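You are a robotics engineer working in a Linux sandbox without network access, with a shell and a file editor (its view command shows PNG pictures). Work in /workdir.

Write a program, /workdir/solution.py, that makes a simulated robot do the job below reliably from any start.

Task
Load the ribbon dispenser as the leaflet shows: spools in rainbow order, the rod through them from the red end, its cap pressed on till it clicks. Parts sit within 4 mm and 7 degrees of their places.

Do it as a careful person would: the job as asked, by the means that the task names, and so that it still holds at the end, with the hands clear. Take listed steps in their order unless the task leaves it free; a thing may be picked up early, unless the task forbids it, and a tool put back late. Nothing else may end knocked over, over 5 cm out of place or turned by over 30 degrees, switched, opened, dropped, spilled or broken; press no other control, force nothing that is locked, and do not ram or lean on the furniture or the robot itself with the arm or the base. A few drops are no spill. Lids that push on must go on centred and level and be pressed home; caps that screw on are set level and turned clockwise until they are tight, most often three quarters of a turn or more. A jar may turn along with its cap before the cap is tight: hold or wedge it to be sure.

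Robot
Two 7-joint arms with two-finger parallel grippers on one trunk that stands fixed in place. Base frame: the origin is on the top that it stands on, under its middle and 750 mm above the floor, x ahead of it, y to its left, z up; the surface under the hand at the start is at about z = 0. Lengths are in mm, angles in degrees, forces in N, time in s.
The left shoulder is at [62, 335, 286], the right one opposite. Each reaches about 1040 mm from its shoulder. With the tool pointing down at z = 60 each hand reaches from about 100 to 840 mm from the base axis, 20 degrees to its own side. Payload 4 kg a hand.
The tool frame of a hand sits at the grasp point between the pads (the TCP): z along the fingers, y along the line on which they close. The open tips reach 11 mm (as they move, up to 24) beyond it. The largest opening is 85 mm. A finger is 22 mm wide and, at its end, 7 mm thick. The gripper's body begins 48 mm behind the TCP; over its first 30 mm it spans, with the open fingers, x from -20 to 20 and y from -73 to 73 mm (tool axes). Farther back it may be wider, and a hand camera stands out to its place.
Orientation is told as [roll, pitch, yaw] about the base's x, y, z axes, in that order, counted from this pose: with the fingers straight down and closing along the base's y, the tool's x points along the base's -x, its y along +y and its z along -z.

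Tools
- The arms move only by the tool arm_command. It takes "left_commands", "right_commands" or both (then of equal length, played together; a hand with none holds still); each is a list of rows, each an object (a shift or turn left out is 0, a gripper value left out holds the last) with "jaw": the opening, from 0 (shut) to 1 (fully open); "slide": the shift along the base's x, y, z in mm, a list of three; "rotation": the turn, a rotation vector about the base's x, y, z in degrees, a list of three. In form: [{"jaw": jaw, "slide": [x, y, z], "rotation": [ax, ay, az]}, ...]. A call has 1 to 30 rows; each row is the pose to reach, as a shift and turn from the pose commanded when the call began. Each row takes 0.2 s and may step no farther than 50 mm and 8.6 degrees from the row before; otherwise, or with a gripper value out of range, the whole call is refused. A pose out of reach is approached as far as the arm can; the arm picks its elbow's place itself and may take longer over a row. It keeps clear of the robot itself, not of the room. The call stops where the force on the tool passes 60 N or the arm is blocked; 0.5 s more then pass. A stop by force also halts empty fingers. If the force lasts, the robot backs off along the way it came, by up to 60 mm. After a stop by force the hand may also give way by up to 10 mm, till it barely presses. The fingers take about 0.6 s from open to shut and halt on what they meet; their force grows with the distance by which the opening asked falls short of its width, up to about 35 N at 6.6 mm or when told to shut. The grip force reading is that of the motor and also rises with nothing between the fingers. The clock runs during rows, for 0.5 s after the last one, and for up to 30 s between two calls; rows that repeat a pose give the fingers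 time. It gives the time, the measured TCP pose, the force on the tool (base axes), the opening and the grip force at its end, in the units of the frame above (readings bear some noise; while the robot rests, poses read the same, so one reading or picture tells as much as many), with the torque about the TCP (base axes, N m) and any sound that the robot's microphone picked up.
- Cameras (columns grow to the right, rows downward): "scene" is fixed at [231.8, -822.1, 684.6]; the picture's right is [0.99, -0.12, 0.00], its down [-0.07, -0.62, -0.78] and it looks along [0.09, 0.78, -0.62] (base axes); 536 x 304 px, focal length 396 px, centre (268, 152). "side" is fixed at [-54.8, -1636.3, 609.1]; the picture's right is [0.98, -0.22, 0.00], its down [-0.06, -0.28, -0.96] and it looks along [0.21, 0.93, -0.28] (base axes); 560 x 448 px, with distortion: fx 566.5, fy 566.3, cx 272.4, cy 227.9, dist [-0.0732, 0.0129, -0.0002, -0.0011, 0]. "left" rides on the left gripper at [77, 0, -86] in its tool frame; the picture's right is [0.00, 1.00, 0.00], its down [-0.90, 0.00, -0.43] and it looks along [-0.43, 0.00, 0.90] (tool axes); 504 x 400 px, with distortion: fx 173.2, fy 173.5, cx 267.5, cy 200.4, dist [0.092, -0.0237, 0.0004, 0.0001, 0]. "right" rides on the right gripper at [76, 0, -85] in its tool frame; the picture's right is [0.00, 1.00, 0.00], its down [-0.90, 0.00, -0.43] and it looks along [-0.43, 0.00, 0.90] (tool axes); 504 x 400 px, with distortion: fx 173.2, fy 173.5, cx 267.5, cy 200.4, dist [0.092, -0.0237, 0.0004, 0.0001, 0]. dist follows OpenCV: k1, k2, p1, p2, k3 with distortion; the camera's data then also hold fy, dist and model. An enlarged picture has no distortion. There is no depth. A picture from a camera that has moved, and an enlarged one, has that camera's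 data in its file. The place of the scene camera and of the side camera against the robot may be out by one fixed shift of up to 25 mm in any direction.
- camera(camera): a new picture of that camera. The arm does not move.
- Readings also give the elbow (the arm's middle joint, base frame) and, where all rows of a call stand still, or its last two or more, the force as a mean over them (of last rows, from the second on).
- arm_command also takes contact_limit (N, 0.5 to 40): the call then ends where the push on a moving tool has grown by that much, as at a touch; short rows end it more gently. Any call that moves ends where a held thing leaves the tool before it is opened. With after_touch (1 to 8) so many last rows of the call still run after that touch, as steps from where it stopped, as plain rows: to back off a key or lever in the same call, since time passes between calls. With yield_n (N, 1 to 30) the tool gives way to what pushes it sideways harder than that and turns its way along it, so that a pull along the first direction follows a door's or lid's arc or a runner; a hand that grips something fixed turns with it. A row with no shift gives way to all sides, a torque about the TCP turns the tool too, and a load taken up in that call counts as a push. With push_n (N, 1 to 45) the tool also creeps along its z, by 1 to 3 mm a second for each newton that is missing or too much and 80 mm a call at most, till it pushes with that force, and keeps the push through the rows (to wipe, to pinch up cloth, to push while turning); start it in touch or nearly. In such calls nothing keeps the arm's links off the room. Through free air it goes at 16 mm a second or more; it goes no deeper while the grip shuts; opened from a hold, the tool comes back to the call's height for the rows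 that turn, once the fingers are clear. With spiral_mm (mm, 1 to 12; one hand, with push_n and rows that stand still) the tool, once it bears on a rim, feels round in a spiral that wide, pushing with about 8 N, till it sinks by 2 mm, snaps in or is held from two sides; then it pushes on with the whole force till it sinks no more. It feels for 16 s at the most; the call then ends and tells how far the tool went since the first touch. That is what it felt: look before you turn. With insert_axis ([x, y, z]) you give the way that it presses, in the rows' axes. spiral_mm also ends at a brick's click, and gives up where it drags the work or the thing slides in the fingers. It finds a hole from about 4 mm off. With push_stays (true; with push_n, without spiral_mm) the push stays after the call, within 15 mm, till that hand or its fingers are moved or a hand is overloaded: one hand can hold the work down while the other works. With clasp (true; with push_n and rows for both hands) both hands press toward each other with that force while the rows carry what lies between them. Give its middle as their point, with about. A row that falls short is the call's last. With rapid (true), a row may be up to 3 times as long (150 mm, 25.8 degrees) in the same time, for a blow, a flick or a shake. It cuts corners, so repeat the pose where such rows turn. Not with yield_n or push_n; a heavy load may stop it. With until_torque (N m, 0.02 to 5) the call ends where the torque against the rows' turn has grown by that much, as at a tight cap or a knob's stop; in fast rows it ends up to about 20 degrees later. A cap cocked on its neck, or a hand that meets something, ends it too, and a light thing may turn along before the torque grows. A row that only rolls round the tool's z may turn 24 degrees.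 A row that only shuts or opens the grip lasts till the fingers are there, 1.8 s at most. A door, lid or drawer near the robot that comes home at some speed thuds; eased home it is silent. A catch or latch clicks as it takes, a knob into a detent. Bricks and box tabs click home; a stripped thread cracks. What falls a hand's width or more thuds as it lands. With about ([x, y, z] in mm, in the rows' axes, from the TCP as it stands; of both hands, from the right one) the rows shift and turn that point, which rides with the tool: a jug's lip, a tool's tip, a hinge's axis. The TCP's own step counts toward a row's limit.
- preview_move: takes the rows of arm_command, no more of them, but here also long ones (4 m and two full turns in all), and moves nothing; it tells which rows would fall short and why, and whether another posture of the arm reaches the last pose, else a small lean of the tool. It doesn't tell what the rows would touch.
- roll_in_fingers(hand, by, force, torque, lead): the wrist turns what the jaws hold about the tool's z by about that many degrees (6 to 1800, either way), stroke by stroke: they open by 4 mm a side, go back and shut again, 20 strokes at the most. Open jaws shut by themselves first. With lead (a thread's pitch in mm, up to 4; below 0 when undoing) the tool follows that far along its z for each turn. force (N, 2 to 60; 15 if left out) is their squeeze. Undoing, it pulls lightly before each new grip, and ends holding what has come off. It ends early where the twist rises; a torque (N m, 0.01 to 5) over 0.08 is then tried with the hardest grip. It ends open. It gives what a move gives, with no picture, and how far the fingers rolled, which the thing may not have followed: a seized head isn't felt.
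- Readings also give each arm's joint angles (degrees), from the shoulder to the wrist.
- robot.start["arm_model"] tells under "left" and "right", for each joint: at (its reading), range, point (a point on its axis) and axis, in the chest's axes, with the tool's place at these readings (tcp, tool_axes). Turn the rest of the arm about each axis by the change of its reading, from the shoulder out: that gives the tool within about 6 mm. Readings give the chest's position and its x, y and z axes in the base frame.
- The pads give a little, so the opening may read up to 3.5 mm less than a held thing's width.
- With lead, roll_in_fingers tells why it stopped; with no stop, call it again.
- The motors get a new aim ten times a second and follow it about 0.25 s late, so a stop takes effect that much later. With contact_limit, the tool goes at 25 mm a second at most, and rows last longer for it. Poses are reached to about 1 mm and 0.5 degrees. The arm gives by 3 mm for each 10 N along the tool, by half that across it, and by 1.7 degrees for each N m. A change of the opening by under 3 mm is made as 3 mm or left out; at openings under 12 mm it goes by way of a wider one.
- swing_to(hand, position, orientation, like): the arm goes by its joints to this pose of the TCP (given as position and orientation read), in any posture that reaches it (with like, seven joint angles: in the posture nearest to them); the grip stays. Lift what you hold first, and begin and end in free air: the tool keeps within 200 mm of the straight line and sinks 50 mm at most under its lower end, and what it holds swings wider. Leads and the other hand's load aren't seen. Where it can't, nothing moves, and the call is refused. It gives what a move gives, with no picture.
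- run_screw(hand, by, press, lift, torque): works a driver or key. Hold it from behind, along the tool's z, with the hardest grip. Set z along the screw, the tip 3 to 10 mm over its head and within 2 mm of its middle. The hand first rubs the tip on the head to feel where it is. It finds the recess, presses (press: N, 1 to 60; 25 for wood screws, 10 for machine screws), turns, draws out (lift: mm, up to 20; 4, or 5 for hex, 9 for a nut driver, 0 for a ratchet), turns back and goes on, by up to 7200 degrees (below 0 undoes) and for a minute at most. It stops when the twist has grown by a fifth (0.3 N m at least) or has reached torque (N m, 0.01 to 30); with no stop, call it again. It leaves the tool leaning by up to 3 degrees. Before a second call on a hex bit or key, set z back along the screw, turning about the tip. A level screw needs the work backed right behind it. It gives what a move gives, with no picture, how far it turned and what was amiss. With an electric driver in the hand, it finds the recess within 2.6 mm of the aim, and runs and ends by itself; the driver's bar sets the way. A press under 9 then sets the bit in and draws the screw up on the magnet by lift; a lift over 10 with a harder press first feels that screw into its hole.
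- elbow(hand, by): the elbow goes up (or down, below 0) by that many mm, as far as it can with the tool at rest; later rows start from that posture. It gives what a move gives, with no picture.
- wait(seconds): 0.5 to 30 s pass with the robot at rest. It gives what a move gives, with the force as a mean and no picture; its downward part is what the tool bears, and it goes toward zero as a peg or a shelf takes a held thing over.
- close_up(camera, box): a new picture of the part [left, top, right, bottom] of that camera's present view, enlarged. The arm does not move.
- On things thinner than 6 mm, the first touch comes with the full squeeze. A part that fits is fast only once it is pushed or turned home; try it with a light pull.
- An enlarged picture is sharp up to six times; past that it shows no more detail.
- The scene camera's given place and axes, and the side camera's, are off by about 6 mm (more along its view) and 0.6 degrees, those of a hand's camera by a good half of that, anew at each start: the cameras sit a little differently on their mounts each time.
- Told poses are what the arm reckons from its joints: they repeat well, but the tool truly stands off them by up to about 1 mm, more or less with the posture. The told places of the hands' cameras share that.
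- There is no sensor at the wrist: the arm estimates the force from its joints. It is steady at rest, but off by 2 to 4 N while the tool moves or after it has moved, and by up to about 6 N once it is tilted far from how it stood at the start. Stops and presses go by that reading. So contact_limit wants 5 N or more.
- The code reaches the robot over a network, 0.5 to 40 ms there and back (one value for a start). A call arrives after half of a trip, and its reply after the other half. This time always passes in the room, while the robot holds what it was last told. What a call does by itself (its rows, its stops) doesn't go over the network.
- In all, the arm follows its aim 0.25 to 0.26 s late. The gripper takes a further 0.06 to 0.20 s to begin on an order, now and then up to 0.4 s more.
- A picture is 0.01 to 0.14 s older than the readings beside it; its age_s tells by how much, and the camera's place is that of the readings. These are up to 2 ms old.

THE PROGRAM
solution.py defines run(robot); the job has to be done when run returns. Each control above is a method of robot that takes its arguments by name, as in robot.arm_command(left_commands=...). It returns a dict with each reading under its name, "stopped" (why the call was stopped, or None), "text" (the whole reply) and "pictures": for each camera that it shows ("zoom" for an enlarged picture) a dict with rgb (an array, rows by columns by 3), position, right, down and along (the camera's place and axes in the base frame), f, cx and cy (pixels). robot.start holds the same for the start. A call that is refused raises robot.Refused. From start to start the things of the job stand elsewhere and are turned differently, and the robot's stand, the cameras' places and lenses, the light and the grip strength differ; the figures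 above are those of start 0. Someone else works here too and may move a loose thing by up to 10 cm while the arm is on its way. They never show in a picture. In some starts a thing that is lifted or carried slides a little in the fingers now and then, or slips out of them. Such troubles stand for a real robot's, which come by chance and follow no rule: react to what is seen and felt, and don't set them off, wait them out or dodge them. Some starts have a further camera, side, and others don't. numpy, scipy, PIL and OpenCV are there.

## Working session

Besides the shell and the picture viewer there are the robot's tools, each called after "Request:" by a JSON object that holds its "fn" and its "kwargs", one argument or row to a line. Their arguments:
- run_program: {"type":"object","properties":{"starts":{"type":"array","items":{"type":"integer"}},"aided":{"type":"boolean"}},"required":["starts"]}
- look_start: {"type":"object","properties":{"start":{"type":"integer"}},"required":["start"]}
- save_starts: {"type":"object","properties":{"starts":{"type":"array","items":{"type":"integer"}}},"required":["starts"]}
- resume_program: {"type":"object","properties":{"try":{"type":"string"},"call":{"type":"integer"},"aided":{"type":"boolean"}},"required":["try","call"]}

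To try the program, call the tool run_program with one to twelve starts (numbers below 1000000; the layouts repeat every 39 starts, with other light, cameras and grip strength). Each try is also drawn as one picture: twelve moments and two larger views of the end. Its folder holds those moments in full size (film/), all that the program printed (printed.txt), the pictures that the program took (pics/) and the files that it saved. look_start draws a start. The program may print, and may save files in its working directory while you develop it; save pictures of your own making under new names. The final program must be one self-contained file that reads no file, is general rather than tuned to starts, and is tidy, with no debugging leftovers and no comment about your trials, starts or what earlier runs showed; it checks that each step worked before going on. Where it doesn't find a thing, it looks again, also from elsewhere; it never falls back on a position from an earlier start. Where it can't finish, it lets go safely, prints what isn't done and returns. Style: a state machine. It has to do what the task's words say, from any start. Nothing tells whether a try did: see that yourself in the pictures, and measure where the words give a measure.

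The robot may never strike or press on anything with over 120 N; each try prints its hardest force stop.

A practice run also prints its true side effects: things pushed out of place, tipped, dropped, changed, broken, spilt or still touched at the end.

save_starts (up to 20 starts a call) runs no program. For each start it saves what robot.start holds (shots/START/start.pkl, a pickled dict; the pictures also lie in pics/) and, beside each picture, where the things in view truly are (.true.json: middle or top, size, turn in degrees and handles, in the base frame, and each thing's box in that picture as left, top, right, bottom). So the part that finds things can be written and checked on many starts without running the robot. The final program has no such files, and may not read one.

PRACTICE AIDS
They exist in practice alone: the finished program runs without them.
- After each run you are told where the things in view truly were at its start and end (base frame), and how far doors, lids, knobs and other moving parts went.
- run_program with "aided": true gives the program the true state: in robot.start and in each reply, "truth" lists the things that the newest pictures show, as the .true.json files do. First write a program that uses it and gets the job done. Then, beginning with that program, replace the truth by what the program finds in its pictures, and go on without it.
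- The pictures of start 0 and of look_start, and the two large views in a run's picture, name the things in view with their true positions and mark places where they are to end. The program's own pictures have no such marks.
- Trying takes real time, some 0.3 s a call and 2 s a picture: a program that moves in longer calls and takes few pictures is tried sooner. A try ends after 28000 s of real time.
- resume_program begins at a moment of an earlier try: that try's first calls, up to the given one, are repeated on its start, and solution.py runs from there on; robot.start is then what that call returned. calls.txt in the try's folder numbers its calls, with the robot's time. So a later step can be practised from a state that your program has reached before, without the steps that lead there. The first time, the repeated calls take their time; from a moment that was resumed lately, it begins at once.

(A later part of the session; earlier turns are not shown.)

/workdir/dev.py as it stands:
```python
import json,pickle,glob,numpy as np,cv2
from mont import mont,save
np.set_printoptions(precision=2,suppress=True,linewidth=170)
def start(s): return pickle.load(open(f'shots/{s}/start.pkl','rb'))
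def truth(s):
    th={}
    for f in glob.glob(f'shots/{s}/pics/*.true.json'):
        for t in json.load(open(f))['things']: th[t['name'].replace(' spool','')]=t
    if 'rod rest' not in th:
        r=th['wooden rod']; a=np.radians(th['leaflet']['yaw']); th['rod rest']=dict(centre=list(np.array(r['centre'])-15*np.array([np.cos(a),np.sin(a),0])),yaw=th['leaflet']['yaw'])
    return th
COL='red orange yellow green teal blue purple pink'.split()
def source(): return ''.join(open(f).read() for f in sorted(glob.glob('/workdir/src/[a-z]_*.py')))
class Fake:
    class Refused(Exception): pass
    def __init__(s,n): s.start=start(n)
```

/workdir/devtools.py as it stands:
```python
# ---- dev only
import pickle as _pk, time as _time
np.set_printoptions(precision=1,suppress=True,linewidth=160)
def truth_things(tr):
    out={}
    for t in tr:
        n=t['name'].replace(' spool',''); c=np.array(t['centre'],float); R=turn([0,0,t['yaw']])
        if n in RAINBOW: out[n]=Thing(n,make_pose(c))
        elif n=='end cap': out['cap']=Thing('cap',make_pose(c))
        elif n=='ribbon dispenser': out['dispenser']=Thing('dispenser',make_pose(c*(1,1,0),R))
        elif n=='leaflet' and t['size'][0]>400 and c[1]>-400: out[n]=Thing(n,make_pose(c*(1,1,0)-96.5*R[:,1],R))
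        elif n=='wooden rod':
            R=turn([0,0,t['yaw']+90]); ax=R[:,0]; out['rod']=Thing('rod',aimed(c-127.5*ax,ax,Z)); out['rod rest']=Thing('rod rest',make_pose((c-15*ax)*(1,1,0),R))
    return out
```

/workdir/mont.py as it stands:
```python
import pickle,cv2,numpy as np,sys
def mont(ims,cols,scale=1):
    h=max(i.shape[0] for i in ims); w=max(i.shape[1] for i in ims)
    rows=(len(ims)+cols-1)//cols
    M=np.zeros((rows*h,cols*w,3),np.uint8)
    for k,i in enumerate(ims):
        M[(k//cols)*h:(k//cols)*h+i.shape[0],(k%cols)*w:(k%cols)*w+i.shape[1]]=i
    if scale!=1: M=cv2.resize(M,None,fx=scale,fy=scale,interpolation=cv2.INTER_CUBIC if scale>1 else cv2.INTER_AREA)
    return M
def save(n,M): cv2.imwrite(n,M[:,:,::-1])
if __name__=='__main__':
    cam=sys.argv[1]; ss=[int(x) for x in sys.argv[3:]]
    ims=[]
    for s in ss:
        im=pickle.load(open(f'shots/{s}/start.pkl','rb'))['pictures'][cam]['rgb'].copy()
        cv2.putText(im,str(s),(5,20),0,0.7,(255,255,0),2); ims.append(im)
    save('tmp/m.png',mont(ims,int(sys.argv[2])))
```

```bash
cd /workdir && cat src/h_job.py; cat x_log.py rp.py ed.py
```

```text
# ---------------------------------------------------------- the state machine

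class Job:
    """Each state does one step, checks that it worked, and returns the next state."""
    PATIENCE = {"decide": 200, "search": 30, "recover": 10}  # visits to a state for one part

    def __init__(self, robot):
        self.robot, self.room = robot, Room()
        self.arms = Arm(robot, "left"), Arm(robot, "right")
        self.arms[0].other, self.arms[1].other = self.arms[::-1]
        self.tactics = Tactics(self.room, self.arms)
        self.planner = self.tactics.planner
        self.eyes = Eyes(robot, self.room, self.arms, self.planner)
        self.part, self.visits = STEPS[0], Counter()
        self.inspected = set()  # the parts that have been checked in the dispenser as a whole

    def run(self):
        state = self.survey
        while state:
            name = state.__name__
            self.visits[name, self.part] += 1
            if self.visits[name, self.part] > self.PATIENCE.get(name, 8):
                state = self.give_up
            try:
                state = state()
            except (Setback, self.robot.Refused) as trouble:
                print(f"{name} ({self.part}): {trouble}")
                state = self.recover

    @property
    def holder(self):
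        return next((arm for arm in self.arms if arm.load), None)

    @property
    def dispenser(self):
        return self.room.things["dispenser"].pose

    def missing(self):
        held = self.holder and self.holder.load.name
        return [name for name in ("dispenser", *STEPS) if not self.room.knows(name) and name != held]

    def travel_left(self, rod):
        """How far a rod has yet to go, if its tip is in the dispenser; else None."""
        knob, tip = local(self.dispenser, placed(rod.pose, [0 * Z, ROD_TIP * Z]))
        threaded = tip[0] > max(-END_OUTSIDE, knob[0]) and np.hypot(tip[1], tip[2] - HOLE_HEIGHT) < 9
        return HOMES["rod"][0, 3] - knob[0] if threaded else None

    # Looking and deciding

    def survey(self):
        """Looks over the table from several sides, which also calibrates both cameras."""
        for arm in self.arms:
            self.eyes.notice(self.eyes.first[arm.name])
        for arm in self.arms:
            for ahead, aside in ((450, 0.7), (220, 0.4), (420, 0.0)):
                spot = np.array([[ahead, aside * arm.chain.shoulder[1], 0]])
                with suppress(Setback):
                    self.eyes.look_from(self.eyes.views([arm], spot, sight_lines((0, 20, 35)), (360, 300)))
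        return self.decide

    def decide(self):
        self.part = next((name for name in STEPS if name not in self.room.fitted), None)
        holder = self.holder
        if self.missing():
            return self.search
        if self.eyes.label_votes < 1.5 and not self.room.fitted:
            return self.find_label
        if holder and holder.load.name != self.part:
            return self.set_down
        if self.part in ("rod", None) and not holder and set(self.room.fitted) - self.inspected:
            return self.inspect
        if self.part is None:
            return self.finish
        if not holder:
            return self.fetch if self.tactics.workable(self.dispenser, self.due()) else self.relocate
        if self.part == "rod":
            return self.aim if self.travel_left(holder.carried) is None else self.thread
        return self.brace if self.part == "cap" else self.seat

    def due(self):
        """The steps for which the dispenser has to stand well now."""
        return ("rod", "cap") if self.part == "rod" else (self.part,)

    def search(self):
        """Looks for what is missing, beginning where it was last seen."""
        name = self.missing()[0]
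        near = self.room.things[name].position * (1, 1, 0) if name in self.room.things else 330 * X
        if not self.eyes.explore(near):
            self.eyes.lose(name)
            raise Setback(f"not found: {', '.join(self.missing())}")
        return self.decide

    def find_label(self):
        """Looks at a side of the dispenser; its label tells which end is the red one."""
        views = []
        for side in (-1, 1):
            face = placed(self.dispenser, lattice((-35, 35), (side * (SIDE_OUTSIDE + 1),), (17,)))
            lines = [line for line in sight_lines((35, 50), 16)
                     if -side * line @ self.dispenser[:3, 1] > 0.45]
            views += dearer(self.eyes.views(self.arms, face, lines, (240, 320), self.room.others()), side)
        self.eyes.look_from(best_first(views))
        return self.decide

    def inspect(self):
        """Checks from above that every fitted part is at its home."""
        ends = placed(self.dispenser, lattice((-135, 135), (0,), (HOLE_HEIGHT + 20,)))
        views = self.eyes.views(self.arms, ends, sight_lines((0, 15, 30)), (220, 280))
        _, picture = self.eyes.look_from(views)
        if "dispenser" in self.eyes.confirmed:
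            self.eyes.refer(picture)
            for name in list(self.room.fitted):
                if name != "rod":
                    self.check_seat(picture, name)
            self.inspected = set(self.room.fitted)
        return self.decide

    def check_seat(self, picture, name):
        if not self.eyes.at_home(picture, name):
            self.eyes.lose(name)

    # Taking and leaving

    def close_on(self, option):
        """From above a thing, finds it anew and grips it; tells whether it was still there."""
        arm, load = option.arm, option.route.load
        name, planned = load.name, option.route.poses[1]
        arm.set_gap(WIDTHS[name] + OPEN_BY)
        self.eyes.look(arm)
        if name not in self.eyes.confirmed:
            self.eyes.lose(name)
            return False
        tool = tool_for(planned, load, self.room.things[name].pose)
        shift, twist = difference(planned, tool)
        route = route_by(tool, HOVER * upward(tool), 0)
        things = self.room.others(name, *(self.room.fitted if name == "dispenser" else ()))
        if (np.linalg.norm(shift) > 20 or np.linalg.norm(twist) > 12
                or not self.planner.options(arm, [route], jaws(name, OPEN_BY), things)):
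            return False
        arm.move(shifted(tool, 35 * upward(tool)))
        arm.move(tool, contact_limit=10)
        arm.set_gap(0)
        if abs(arm.gap - WIDTHS[name]) > 3.5:
            self.eyes.lose(name)
            raise Setback(f"the fingers closed to {arm.gap:.0f} mm")
        return True

    def check_grip(self, arm):
        """Gives a load up for lost if the fingers no longer hold it."""
        name = arm.load.name
        if abs(arm.gap - WIDTHS[name]) > 5:
            self.room.put(name, arm.carried.pose)
            self.eyes.lose(name)
            arm.load = None
            raise Setback("it has slipped out of the fingers")

    def let_go(self, arm, wider=OPEN_BY):
        """Opens the fingers, notes where their load stays, and lifts the hand away."""
        if arm.load:
            self.room.put(arm.load.name, arm.carried.pose)
        arm.load = arm.claim = None
        arm.set_gap(max(arm.gap, 24) + wider)
        arm.move(shifted(arm.pose, 25 * upward(arm.pose)), shifted(arm.pose, HOVER * upward(arm.pose)))

    def fetch(self):
        option = self.planner.reach(self.tactics.fetchings(self.part))
        if self.close_on(option):
            arm = option.arm
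            arm.load = option.route.load
            self.room.remove(self.part)
            if self.part != "rod" or self.travel_left(arm.carried) is None:
                arm.move(shifted(arm.pose, HOVER * Z))
                self.check_grip(arm)
        return self.decide

    def lay_down(self, options):
        option = self.planner.reach(options)
        arm, name = option.arm, option.arm.load.name
        self.check_grip(arm)
        pose = option.route.poses[1] @ option.route.load.pose
        picture = self.eyes.look(arm)
        if name != "rod":
            with suppress(Setback):
                self.eyes.measure_load(arm, picture)
        tool = tool_for(arm.pose, arm.load, pose)
        arm.move(shifted(tool, 30 * Z))
        arm.glide(shifted(tool, -2 * Z), contact_limit=8)
        self.let_go(arm)
        self.room.put(name, shifted(pose, -Z))

    def set_down(self):
        """Lays a part down so that it can be taken by the other hand or in another way."""
        self.lay_down(self.tactics.set_downs(self.holder))
        return self.decide

    def relocate(self):
        """Carries the dispenser to where the arms can work on it."""
        options = self.tactics.relocations(self.due())
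        option = self.planner.reach(options)
        arm, load = option.arm, option.route.load
        swept = placed_balls(stops_along([option.route], 60)[0] @ load.pose, DISPENSER.filling)
        self.planner.make_way(arm.other, swept.reshape(-1, 4) + (0, 0, 30, 30))
        if self.close_on(option):
            *_, above, down, _ = option.route.poses
            for pose in (shifted(arm.pose, above[:3, 3] - down[:3, 3]), above):
                arm.move(pose, step=20)
                self.room.put("dispenser", arm.pose @ load.pose)
            arm.glide(down, contact_limit=8)
            self.room.put("dispenser", down @ load.pose)
            self.let_go(arm)
            self.eyes.look(arm)
            self.inspected = set()
        return self.decide

    # The spools

    def seat(self):
        arm, name = self.holder, self.part
        options = self.tactics.seatings(arm, arm.load)
        if not options:
            return self.set_down
        self.planner.reach(options)
        self.check_grip(arm)
        picture = self.eyes.look(arm)
        if "dispenser" not in self.eyes.confirmed:
            self.eyes.lose("dispenser")
            return self.decide
        self.eyes.measure_load(arm, self.eyes.refer(picture))
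        tool = tool_for(arm.pose, arm.load, self.tactics.home(name))
        if distance(arm.pose, shifted(tool, HOVER * Z)) > 20 or angle(arm.pose[:3, 2], tool[:3, 2]) > 10:
            return self.decide
        down, height = shifted(tool, release_rise(tool, name) * Z), arm.pose[2, 3]
        for aside in (0, 2.5, -2.5, 4.5, -4.5):
            goal = shifted(down, aside * self.dispenser[:3, 0])
            arm.move(shifted(goal, (height - goal[2, 3]) * Z))
            arm.glide(goal, contact_limit=8)
            self.check_grip(arm)
            if distance(arm.pose, goal) < 3:
                break
            height = arm.pose[2, 3] + 8
        else:
            raise Setback("the spool does not go down into its slot")
        self.let_go(arm, LOOSEN_BY)
        self.room.fit(name, HOMES[name])
        self.check_seat(self.eyes.refer(self.eyes.look(arm)), name)
        return self.decide

    # The rod

    def claim_rod_way(self, arm):
        """Keeps the other arm out of the space that this one needs to bring the rod home."""
        home = tool_for(arm.pose, arm.load, self.tactics.home("rod"))
        postures = [arm.posture[None]]
        for pose in stops_along([Route([arm.pose, home], 0, None)], 50)[0]:
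            postures.append(arm.chain.follow(postures[-1], pose[None])[0])
        arm.claim = arm.body(np.vstack(postures)).reshape(-1, 4)

    def aim(self):
        """Brings the rod's tip before the first hole, as measured by the other hand's camera."""
        arm = self.holder
        options = self.tactics.threadings(arm, arm.load)
        if not options:
            return self.set_down
        self.planner.reach(options)
        self.check_grip(arm)
        self.claim_rod_way(arm)
        before, pictures = self.dispenser, []
        points = placed(arm.carried.pose, [(ROD_TIP - 70) * Z, ROD_TIP * Z])
        for _ in range(2):
            views = self.eyes.views([arm.other], points, sight_lines((0, 20, 40, 55, 70), 12), (200, 270))
            self.eyes.look_from(best_first(self.across_rod(views, arm.carried, pictures)))
            if "dispenser" not in self.eyes.confirmed or distance(before, self.dispenser) > 20:
                arm.claim = None
                return self.decide
            end = placed(self.dispenser, lattice((-END_OUTSIDE, -40), (-40, 40), (0, 57)))
            pictures.append(self.eyes.close_up(arm.other, np.vstack([points, end]), 25))
        self.eyes.measure_held_rod(arm, [self.eyes.refer(picture) for picture in pictures])
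        home = self.tactics.home("rod")
        tool = tool_for(arm.pose, arm.load, shifted(home, -ROD_TRAVEL * home[:3, 2]))
        arm.move(shifted(tool, 20 * Z), tool)
        return self.thread

    @staticmethod
    def across_rod(views, rod, pictures):
        """Makes those views cheaper that show the rod from the side, or from a new direction."""
        known = np.cross(unit(pictures[0].eye - rod.position), rod.axis) if pictures else np.cross(Z, rod.axis)
        for view in views:
            eye = (view.route.poses[0] @ view.arm.mount)[:3, 3]
            line = unit(eye - rod.position - ROD_TIP * rod.axis)
            yield view._replace(cost=view.cost - 10 * abs(line @ unit(known)))

    def thread(self):
        """Pushes the rod home in stages; the dispenser would slide along if its tip were caught."""
        arm, watcher = self.holder, self.holder.other
        left = self.travel_left(arm.carried)
        left = ROD_TRAVEL if left is None else left
        for stage in (stage for stage in (225, 180, 120, 60, 12, -1.5) if stage < left - 5):
            before, home = self.dispenser, self.tactics.home("rod")
            arm.glide(tool_for(arm.pose, arm.load, shifted(home, -stage * home[:3, 2])), contact_limit=12)
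            self.check_grip(arm)
            self.eyes.look(watcher)
            pushed = local(before, self.dispenser[:3, 3])[0]
            if "dispenser" not in self.eyes.confirmed or (stage > 0 and pushed > 3):
                raise Setback("the rod's tip is caught")
        self.let_go(arm)
        self.room.fit("rod", HOMES["rod"])
        return self.decide

    # The cap

    def brace(self):
        """Takes hold of the knob, so that the rod stays when the cap is pressed on."""
        options = self.tactics.bracings(self.holder, self.holder.load)
        if not options:
            return self.set_down
        option = self.planner.reach(options)
        if not self.close_on(option):
            return self.decide
        option.arm.claim = option.arm.body()[0]
        return self.press

    def press(self):
        arm = self.holder
        option = self.planner.reach(self.tactics.pressings(arm, arm.load))
        self.check_grip(arm)
        self.eyes.look(arm)
        home = self.tactics.home("cap")
        arm.move(tool_for(arm.pose, arm.load, shifted(home, (CAP_TRAVEL + 8) * home[:3, 2])))
        end = placed(self.dispenser, lattice((END_OUTSIDE, 60), (-40, 40), (0, 57)))
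        picture = self.eyes.close_up(arm, np.vstack([end, placed(arm.carried.pose, CAP.corners)]))
        self.eyes.measure_load(arm, self.eyes.refer(picture))
        arm.move(tool_for(arm.pose, arm.load, shifted(home, 18 * home[:3, 2])))
        reply = arm.glide(tool_for(arm.pose, arm.load, shifted(home, -16 * home[:3, 2])),
                          step=2, contact_limit=36)
        if "click" not in reply["text"]:
            raise Setback("the cap has not clicked")
        self.let_go(arm)
        self.let_go(arm.other)
        self.room.fit("cap", HOMES["cap"])
        return self.decide

    # Trouble and the end

    def recover(self):
        """Frees the hands from whatever they were at, so that the next try starts afresh."""
        for arm in self.arms:
            arm.claim = None
            if arm.load:
                with suppress(Setback):
                    self.check_grip(arm)
            if arm.pose[2, 3] < 90:
                if arm.load:
                    arm.glide(shifted(arm.pose, HOVER * Z))
                else:
                    self.let_go(arm)
        return self.decide

    def give_up(self):
        with suppress(Setback, self.robot.Refused):
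            self.recover()
            if self.holder:
                self.lay_down(self.tactics.set_downs(self.holder, for_good=True))
        print("Not done:", ", ".join(name for name in STEPS if name not in self.room.fitted))

    def finish(self):
        print("Done: the spools are in rainbow order, the rod is through them and its cap is on.")


def run(robot):
    Job(robot).run()


# ---- dev only: logging
import pickle as _pk, time as _time, traceback as _tb, functools as _ft
np.set_printoptions(precision=1,suppress=True,linewidth=200)
_L=open('log.txt','w'); _S=dict(t=0,n=0,truth={},pic=None); _P=[]
def _log(*a): print(f"{_S['t']:6.1f} #{_S['n']}",*a,file=_L,flush=True)
class _Proxy:
    def __init__(s,r): s.r=r; s.start=r.start; s.Refused=r.Refused; _S['truth']=truth_things(r.start.get('truth',[])); _P.append(('start',r.start))
    def __getattr__(s,k):
        def f(**a):
            try: o=getattr(s.r,k)(**a)
            except s.Refused as e: _log('REFUSED',k,str(e)[:200]); _P.append(('refused',_S['n'],a)); raise
            _S['n']+=1; _S['t']=o.get('time_s',_S['t'])
            if 'truth' in o: _S['truth'].update(truth_things(o['truth'])); _S['raw']=o['truth']
            extra=[l for l in o['text'].split('\n') if any(w in l.lower() for w in('sound','click','thud','heard','slid','slip'))]
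            if o['stopped'] or extra: _log('   !',k,(o['stopped'] or '')[:70],[e[:150] for e in extra],[np.array(o[h+'_force']) for h in('left','right')])
            _P.append((k,a,o)); return o
        return f
def _err(name,pose):
    t=_S['truth'].get(name)
    if t is None: return ''
    k=0 if name=='dispenser' else 2
    return f"{(pose[:3,3]-t.position)}{angle(pose[:3,k],t.pose[:3,k]):.1f}"
def _wrap(cls,name,after):
    g=getattr(cls,name)
    @_ft.wraps(g)
    def f(s,*a,**k):
        r=g(s,*a,**k); after(s,r,*a); return r
    setattr(cls,name,f)
def _state(name):
    g=getattr(Job,name)
    @_ft.wraps(g)
    def f(s):
        if name!='decide': _log('STATE',name,s.part)
        if name=='fetch': _P.append(('snap',_S['n'],s.part,{n:t.pose for n,t in s.room.things.items()},dict(s.room.fitted),s.room.bare.copy(),[a.lens.__dict__.copy() for a in s.arms]))
        try: return g(s)
        except Setback as e: _log('SETBACK',e); raise
    setattr(Job,name,f)
for _n in [n for n in 'survey decide search find_label inspect fetch set_down relocate seat aim thread brace press recover give_up finish'.split() if hasattr(Job,n)]: _state(_n)
_fo=fit_outline; _F=[]
def fit_outline(*a,**k):
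    r=_fo(*a,**k); _S['fit']=r; _F.append((a[1],round(r.quality,2),r.count)); del _F[:-30]; return r
_wrap(Eyes,'notice',lambda s,r,p:_log('  look',' '.join(f"{n[:3]}:{distance(s.room.things[n].pose,_S['truth'][n].pose) if n in _S['truth'] else 0:.1f}" for n in sorted(s.confirmed)),'| lost',sorted(s.room.lost),'votes %.1f'%s.label_votes,'leaf'*('leaflet' in s.room.things)))
_wrap(Eyes,'lose',lambda s,r,n:_log('  LOSE',n,_F[-3:]))
_wrap(Eyes,'refer',lambda s,r,p:_log('  refer',_F[-1],placed(p.correction,s.room.things['dispenser'].position[None])[0]-s.room.things['dispenser'].position))
_ml=Arm.hold
def _hold(s,pose):
    old=s.carried.pose; _ml(s,pose); _log('  hold',_F[-2:],local(s.pose,pose[:3,3])-local(s.pose,old[:3,3]),'%.1f'%angle(old[:3,2],pose[:3,2]))
Arm.hold=_hold
_wrap(Eyes,'at_home',lambda s,r,p,n:_log('  home?',n,r,_F[-1],local(s.room.things['dispenser'].pose,_S['fit'].pose[:3,3])-HOMES[n][:3,3]))
_wrap(Planner,'reach',lambda s,r,o:_log('  reach',r.arm.name,'%.1f'%r.cost,r.arm.pose[:3,3],r.arm.pose[:3,2]*10,'dq %.0f'%np.abs(r.arm.posture-r.posture).max()))
_wrap(Arm,'glide',lambda s,r,p,*a:(distance(s.pose,p)>1.2 or np.linalg.norm(difference(s.pose,p)[1])>.6) and _log('  glide off',s.pose[:3,3]-p[:3,3],difference(p,s.pose)[1]))
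_wrap(Arm,'set_gap',lambda s,r,g:g==0 and _log('  grip %.1f'%s.gap))
def run(robot):
    t=_time.time(); job=None
    try: job=Job(_Proxy(robot)); job.run()
    except Exception: _tb.print_exc(); _tb.print_exc(file=_L)
    _log('END wall %.0f'%(_time.time()-t),job and [a.lens.offset for a in job.arms]); _L.close()
    print('t=%.0f calls=%d wall=%.0f'%(_S['t'],_S['n'],_time.time()-t)); _pk.dump(_P,open('calls.pkl','wb'))
# offline access to a recorded run
from dev import *
import re,sys,time
exec(source()); exec(open('devtools.py').read())
class Rec:
    def __init__(s,run):
        P=pickle.load(open(f'runs/{run}/calls.pkl','rb')); s.start=P[0][1]; s.snaps=[c for c in P if c[0]=='snap']
        s.calls={}; n=0
        for c in P[1:]:
            if c[0] in('snap','refused'): continue
            n+=1
            s.calls[n]=c
        s.job=Job(s); s.arms=s.job.arms; s.eyes=s.job.eyes; s.room=s.job.room
    class Refused(Exception): pass
    def truth(s,n):
        T=truth_things(s.start.get('truth',[]))
        for k,c in s.calls.items():
            if k<=n: T.update(truth_things(c[2].get('truth',[])))
        return T
    def restore(s,n):
        c=([c for c in s.snaps if c[1]<=n] or s.snaps[:1])[-1]
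        s.room.things={k:Thing(k,p) for k,p in c[3].items()}; s.room.fitted=dict(c[4]); s.room.lost=set(); s.room.clear(c[5]); s.room.stood=[np.zeros(3)]+[p[:3,3] for p in s.snaps[0][3].values()]
        for a,d in zip(s.arms,c[6]): a.lens.__dict__.update(d)
        s.job.part=c[2]; s.at(n)
    def at(s,n):
        for k in sorted(s.calls):
            if k<=n and 'left_position' in s.calls[k][2]: s.arms[0].take_in(s.calls[k][2])
    def pic(s,n):
        k,a,o=s.calls[n]; s.at(n); arm=s.arms[a['camera']=='right']
        return Picture(o['pictures']['zoom' if k=='close_up' else a['camera']],arm.lens,s.eyes.robot_balls())
    def looks(s): return [n for n,c in s.calls.items() if c[0]=='camera']
def overlay(p,things,covers=(),k=2,extra=None):
    im=cv2.resize(p.rgb,None,fx=k,fy=k,interpolation=cv2.INTER_CUBIC)
    for t in things:
        for q in traced(p,t,freedoms([X]),covers)[0]: cv2.circle(im,tuple(int(round(v)) for v in (q+.5)*k-.5),1,(0,255,255),-1)
    for q in (p.project(extra) if extra is not None else ()): cv2.circle(im,tuple(int(round(v)) for v in (q+.5)*k-.5),1,(255,0,255),-1)
    return im
def sub(p,*pairs):
    p='/workdir/'+p; s=open(p).read()
    for a,b in pairs:
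        assert s.count(a)==1,(p,a,s.count(a)); s=s.replace(a,b)
    open(p,'w').write(s)
def cut(p,a,b,new):
    """replaces from the start of a up to (not including) b"""
    p='/workdir/'+p; s=open(p).read(); assert s.count(a)==1,(a,s.count(a)); i=s.index(a); j=s.index(b,i+1) if b else len(s)
    open(p,'w').write(s[:i]+new+s[j:])
```

```bash
cd /workdir && ls runs | tail -20; tail -60 runs/011_start23/log.txt | cut -c1-220; cat devtools.py; cat off.py; cat cp.py
```

```text
002_start1
004_start0
005_start23
006_start0
007_start23
008_start0
008_start1
008_start12
008_start17
008_start19
008_start38
009_start0
010_start0
010_start23
011_start0
011_start23
 452.1 #240 STATE search rod
 461.2 #242   reach right 1.3 [218.6 347.3 156.4] [-6.5  4.1 -6.4] dq 2
 461.2 #243   look  | lost ['rod'] votes 6.4 leaf
 461.2 #243 STATE search rod
 467.7 #245   reach right 1.5 [ 237.9 -106.6  156.7] [-6.5 -4.1 -6.4] dq 3
 467.7 #246   look  | lost ['rod'] votes 6.4 leaf
 467.7 #246 STATE search rod
 471.8 #247   reach left 1.7 [486.8 469.1 234.4] [-1.1  0.  -9.9] dq 1
 471.8 #248   look  | lost ['rod'] votes 6.4 leaf
 471.8 #248 STATE search rod
 477.3 #249   reach right 0.8 [ 497.7 -325.7  215.2] [-3.3  2.4 -9.2] dq 0
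 477.3 #250   look  | lost ['rod'] votes 6.4 leaf
 477.3 #250 STATE search rod
 491.8 #253   reach left 2.0 [-108.4  379.   205.4] [ 5.  -1.6 -8.5] dq 4
 491.8 #254   look  | lost ['rod'] votes 6.4 leaf
 491.8 #254 STATE search rod
 502.9 #257   reach right 1.4 [593.5 284.9 181.2] [ 6.3  2.3 -7.4] dq 1
 502.9 #258   look  | lost ['rod'] votes 6.4 leaf
 502.9 #258 STATE search rod
 512.5 #261   reach right 0.9 [ 265.7 -461.5  206.2] [-4.7  2.4 -8.5] dq 1
 512.5 #262   look  | lost ['rod'] votes 6.4 leaf
 512.5 #262 STATE search rod
 519.5 #264   reach right 1.8 [ 725.3 -288.4  241.4] [ 2.4  6.3 -7.4] dq 1
 519.5 #265   look  | lost ['rod'] votes 6.4 leaf
 519.5 #265 STATE search rod
 528.2 #267   reach right 5.0 [680.9  -8.3 304.5] [ 1.7  1.8 -9.7] dq 2
 528.2 #268   look  | lost ['rod'] votes 6.4 leaf
 528.2 #268 STATE search rod
 538.5 #270 REFUSED swing_to it found no way there; nothing moved
 541.8 #271 REFUSED swing_to it found no way there; nothing moved
 548.2 #274   reach right 1.0 [179.8 461.1 145.9] [-5.7  5.7 -5.9] dq 1
 548.2 #275   look  | lost [] votes 6.4 leaf
 548.2 #275 STATE set_down rod
 555.0 #276   reach right 0.5 [446.7  -7.7  95.9] [-1.9  6.8 -7.1] dq 1
 555.0 #277   look dis:0.8 | lost [] votes 6.8 leaf
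 555.0 #277   hold [('dispenser', 0.42, 152), ('cap', 0.78, 69)] [-1.9 -0.8 -1.4] 1.5
 561.6 #282 STATE fetch rod
 561.6 #282 SETBACK no arm has a free way there
 561.6 #282 STATE recover rod
 561.6 #282 STATE fetch rod
 561.6 #282 SETBACK no arm has a free way there
 561.6 #282 STATE recover rod
 561.6 #282 STATE fetch rod
 561.6 #282 SETBACK no arm has a free way there
 561.6 #282 STATE recover rod
 561.6 #282 STATE fetch rod
 561.6 #282 SETBACK no arm has a free way there
 561.6 #282 STATE recover rod
 561.6 #282 STATE fetch rod
 561.6 #282 SETBACK no arm has a free way there
 561.6 #282 STATE recover rod
 561.6 #282 STATE fetch rod
 561.6 #282 SETBACK no arm has a free way there
 561.6 #282 STATE recover rod
 561.6 #282 STATE fetch rod
 561.6 #282 SETBACK no arm has a free way there
 561.6 #282 STATE recover rod
 561.6 #282 STATE give_up rod
 561.6 #282 STATE recover rod
 561.6 #282 END wall 538 [array([-0.2, -2.3,  3.2,  0.1, -0.1,  0.2]), array([-0.5,  0.5, -3. , -0.1, -0. ,  0.1])]
# ---- dev only
import pickle as _pk, time as _time
np.set_printoptions(precision=1,suppress=True,linewidth=160)
def truth_things(tr):
    out={}
    for t in tr:
        n=t['name'].replace(' spool',''); c=np.array(t['centre'],float); R=turn([0,0,t['yaw']])
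        if n in RAINBOW: out[n]=Thing(n,make_pose(c))
        elif n=='end cap': out['cap']=Thing('cap',make_pose(c))
        elif n=='ribbon dispenser': out['dispenser']=Thing('dispenser',make_pose(c*(1,1,0),R))
        elif n=='leaflet' and t['size'][0]>400 and c[1]>-400: out[n]=Thing(n,make_pose(c*(1,1,0)-96.5*R[:,1],R))
        elif n=='wooden rod':
            R=turn([0,0,t['yaw']+90]); ax=R[:,0]; out['rod']=Thing('rod',aimed(c-127.5*ax,ax,Z)); out['rod rest']=Thing('rod rest',make_pose((c-15*ax)*(1,1,0),R))
    return out
# offline world from the true places
from dev import *
import sys,time
exec(source()); exec(open('devtools.py').read())
def true_things(s):
    T=truth(s); tr=[dict(t,name=n) for n,t in T.items() if n not in('rod rest','leaflet')]
    out=truth_things(tr); R=out['rod rest'].pose
    lf=[t for f in glob.glob(f'shots/{s}/pics/*.true.json') for t in json.load(open(f))['things'] if t['name']=='leaflet']
    out.update(truth_things(lf)); return out
def world(s,robot=None):
    r=robot or Fake(s); arms=[Arm(r,n) for n in('left','right')]; arms[0].other,arms[1].other=arms[1],arms[0]
    room=Room(); [room.put(n,t.pose) for n,t in true_things(s).items()]
    pts=np.array([t.position for t in room.things.values()]+[a.chain.shoulder for a in arms])
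    bare=inside_hull(pts,room.spots,330)
    L=local(room.things['leaflet'].pose,room.spots); bare&=L[...,1]<260; bare&=L[...,0]>-640
    bare|=inside_hull(np.vstack([MAST[:7],*(a.chain.column for a in arms),*(a.body()[0,:10] for a in arms)]),room.spots,50)
    room.clear(bare); return r,arms,room
# cp.py RUN cols scale callnumbers...: montage of the pictures of these calls
import sys,pickle,cv2
from mont import *
C=[c for c in pickle.load(open(f'runs/{sys.argv[1]}/calls.pkl','rb')) if c[0] not in('start','snap','refused')]
import re
ref=[int(m.group(1)) for l in open(f'runs/{sys.argv[1]}/log.txt') if 'REFUSED' in l for m in [re.search(r'#(\d+)',l)]]
ims=[]
for n in map(int,sys.argv[4:]):
    k,a,o=C[n-1]; p=o['pictures']; im=p.get('zoom',p.get(a.get('camera')) or list(p.values())[0])['rgb'].copy()
    cv2.putText(im,str(n),(5,15),0,0.5,(255,255,0),1); ims.append(im)
save('tmp/m.png',mont(ims,int(sys.argv[2]),float(sys.argv[3])))
```

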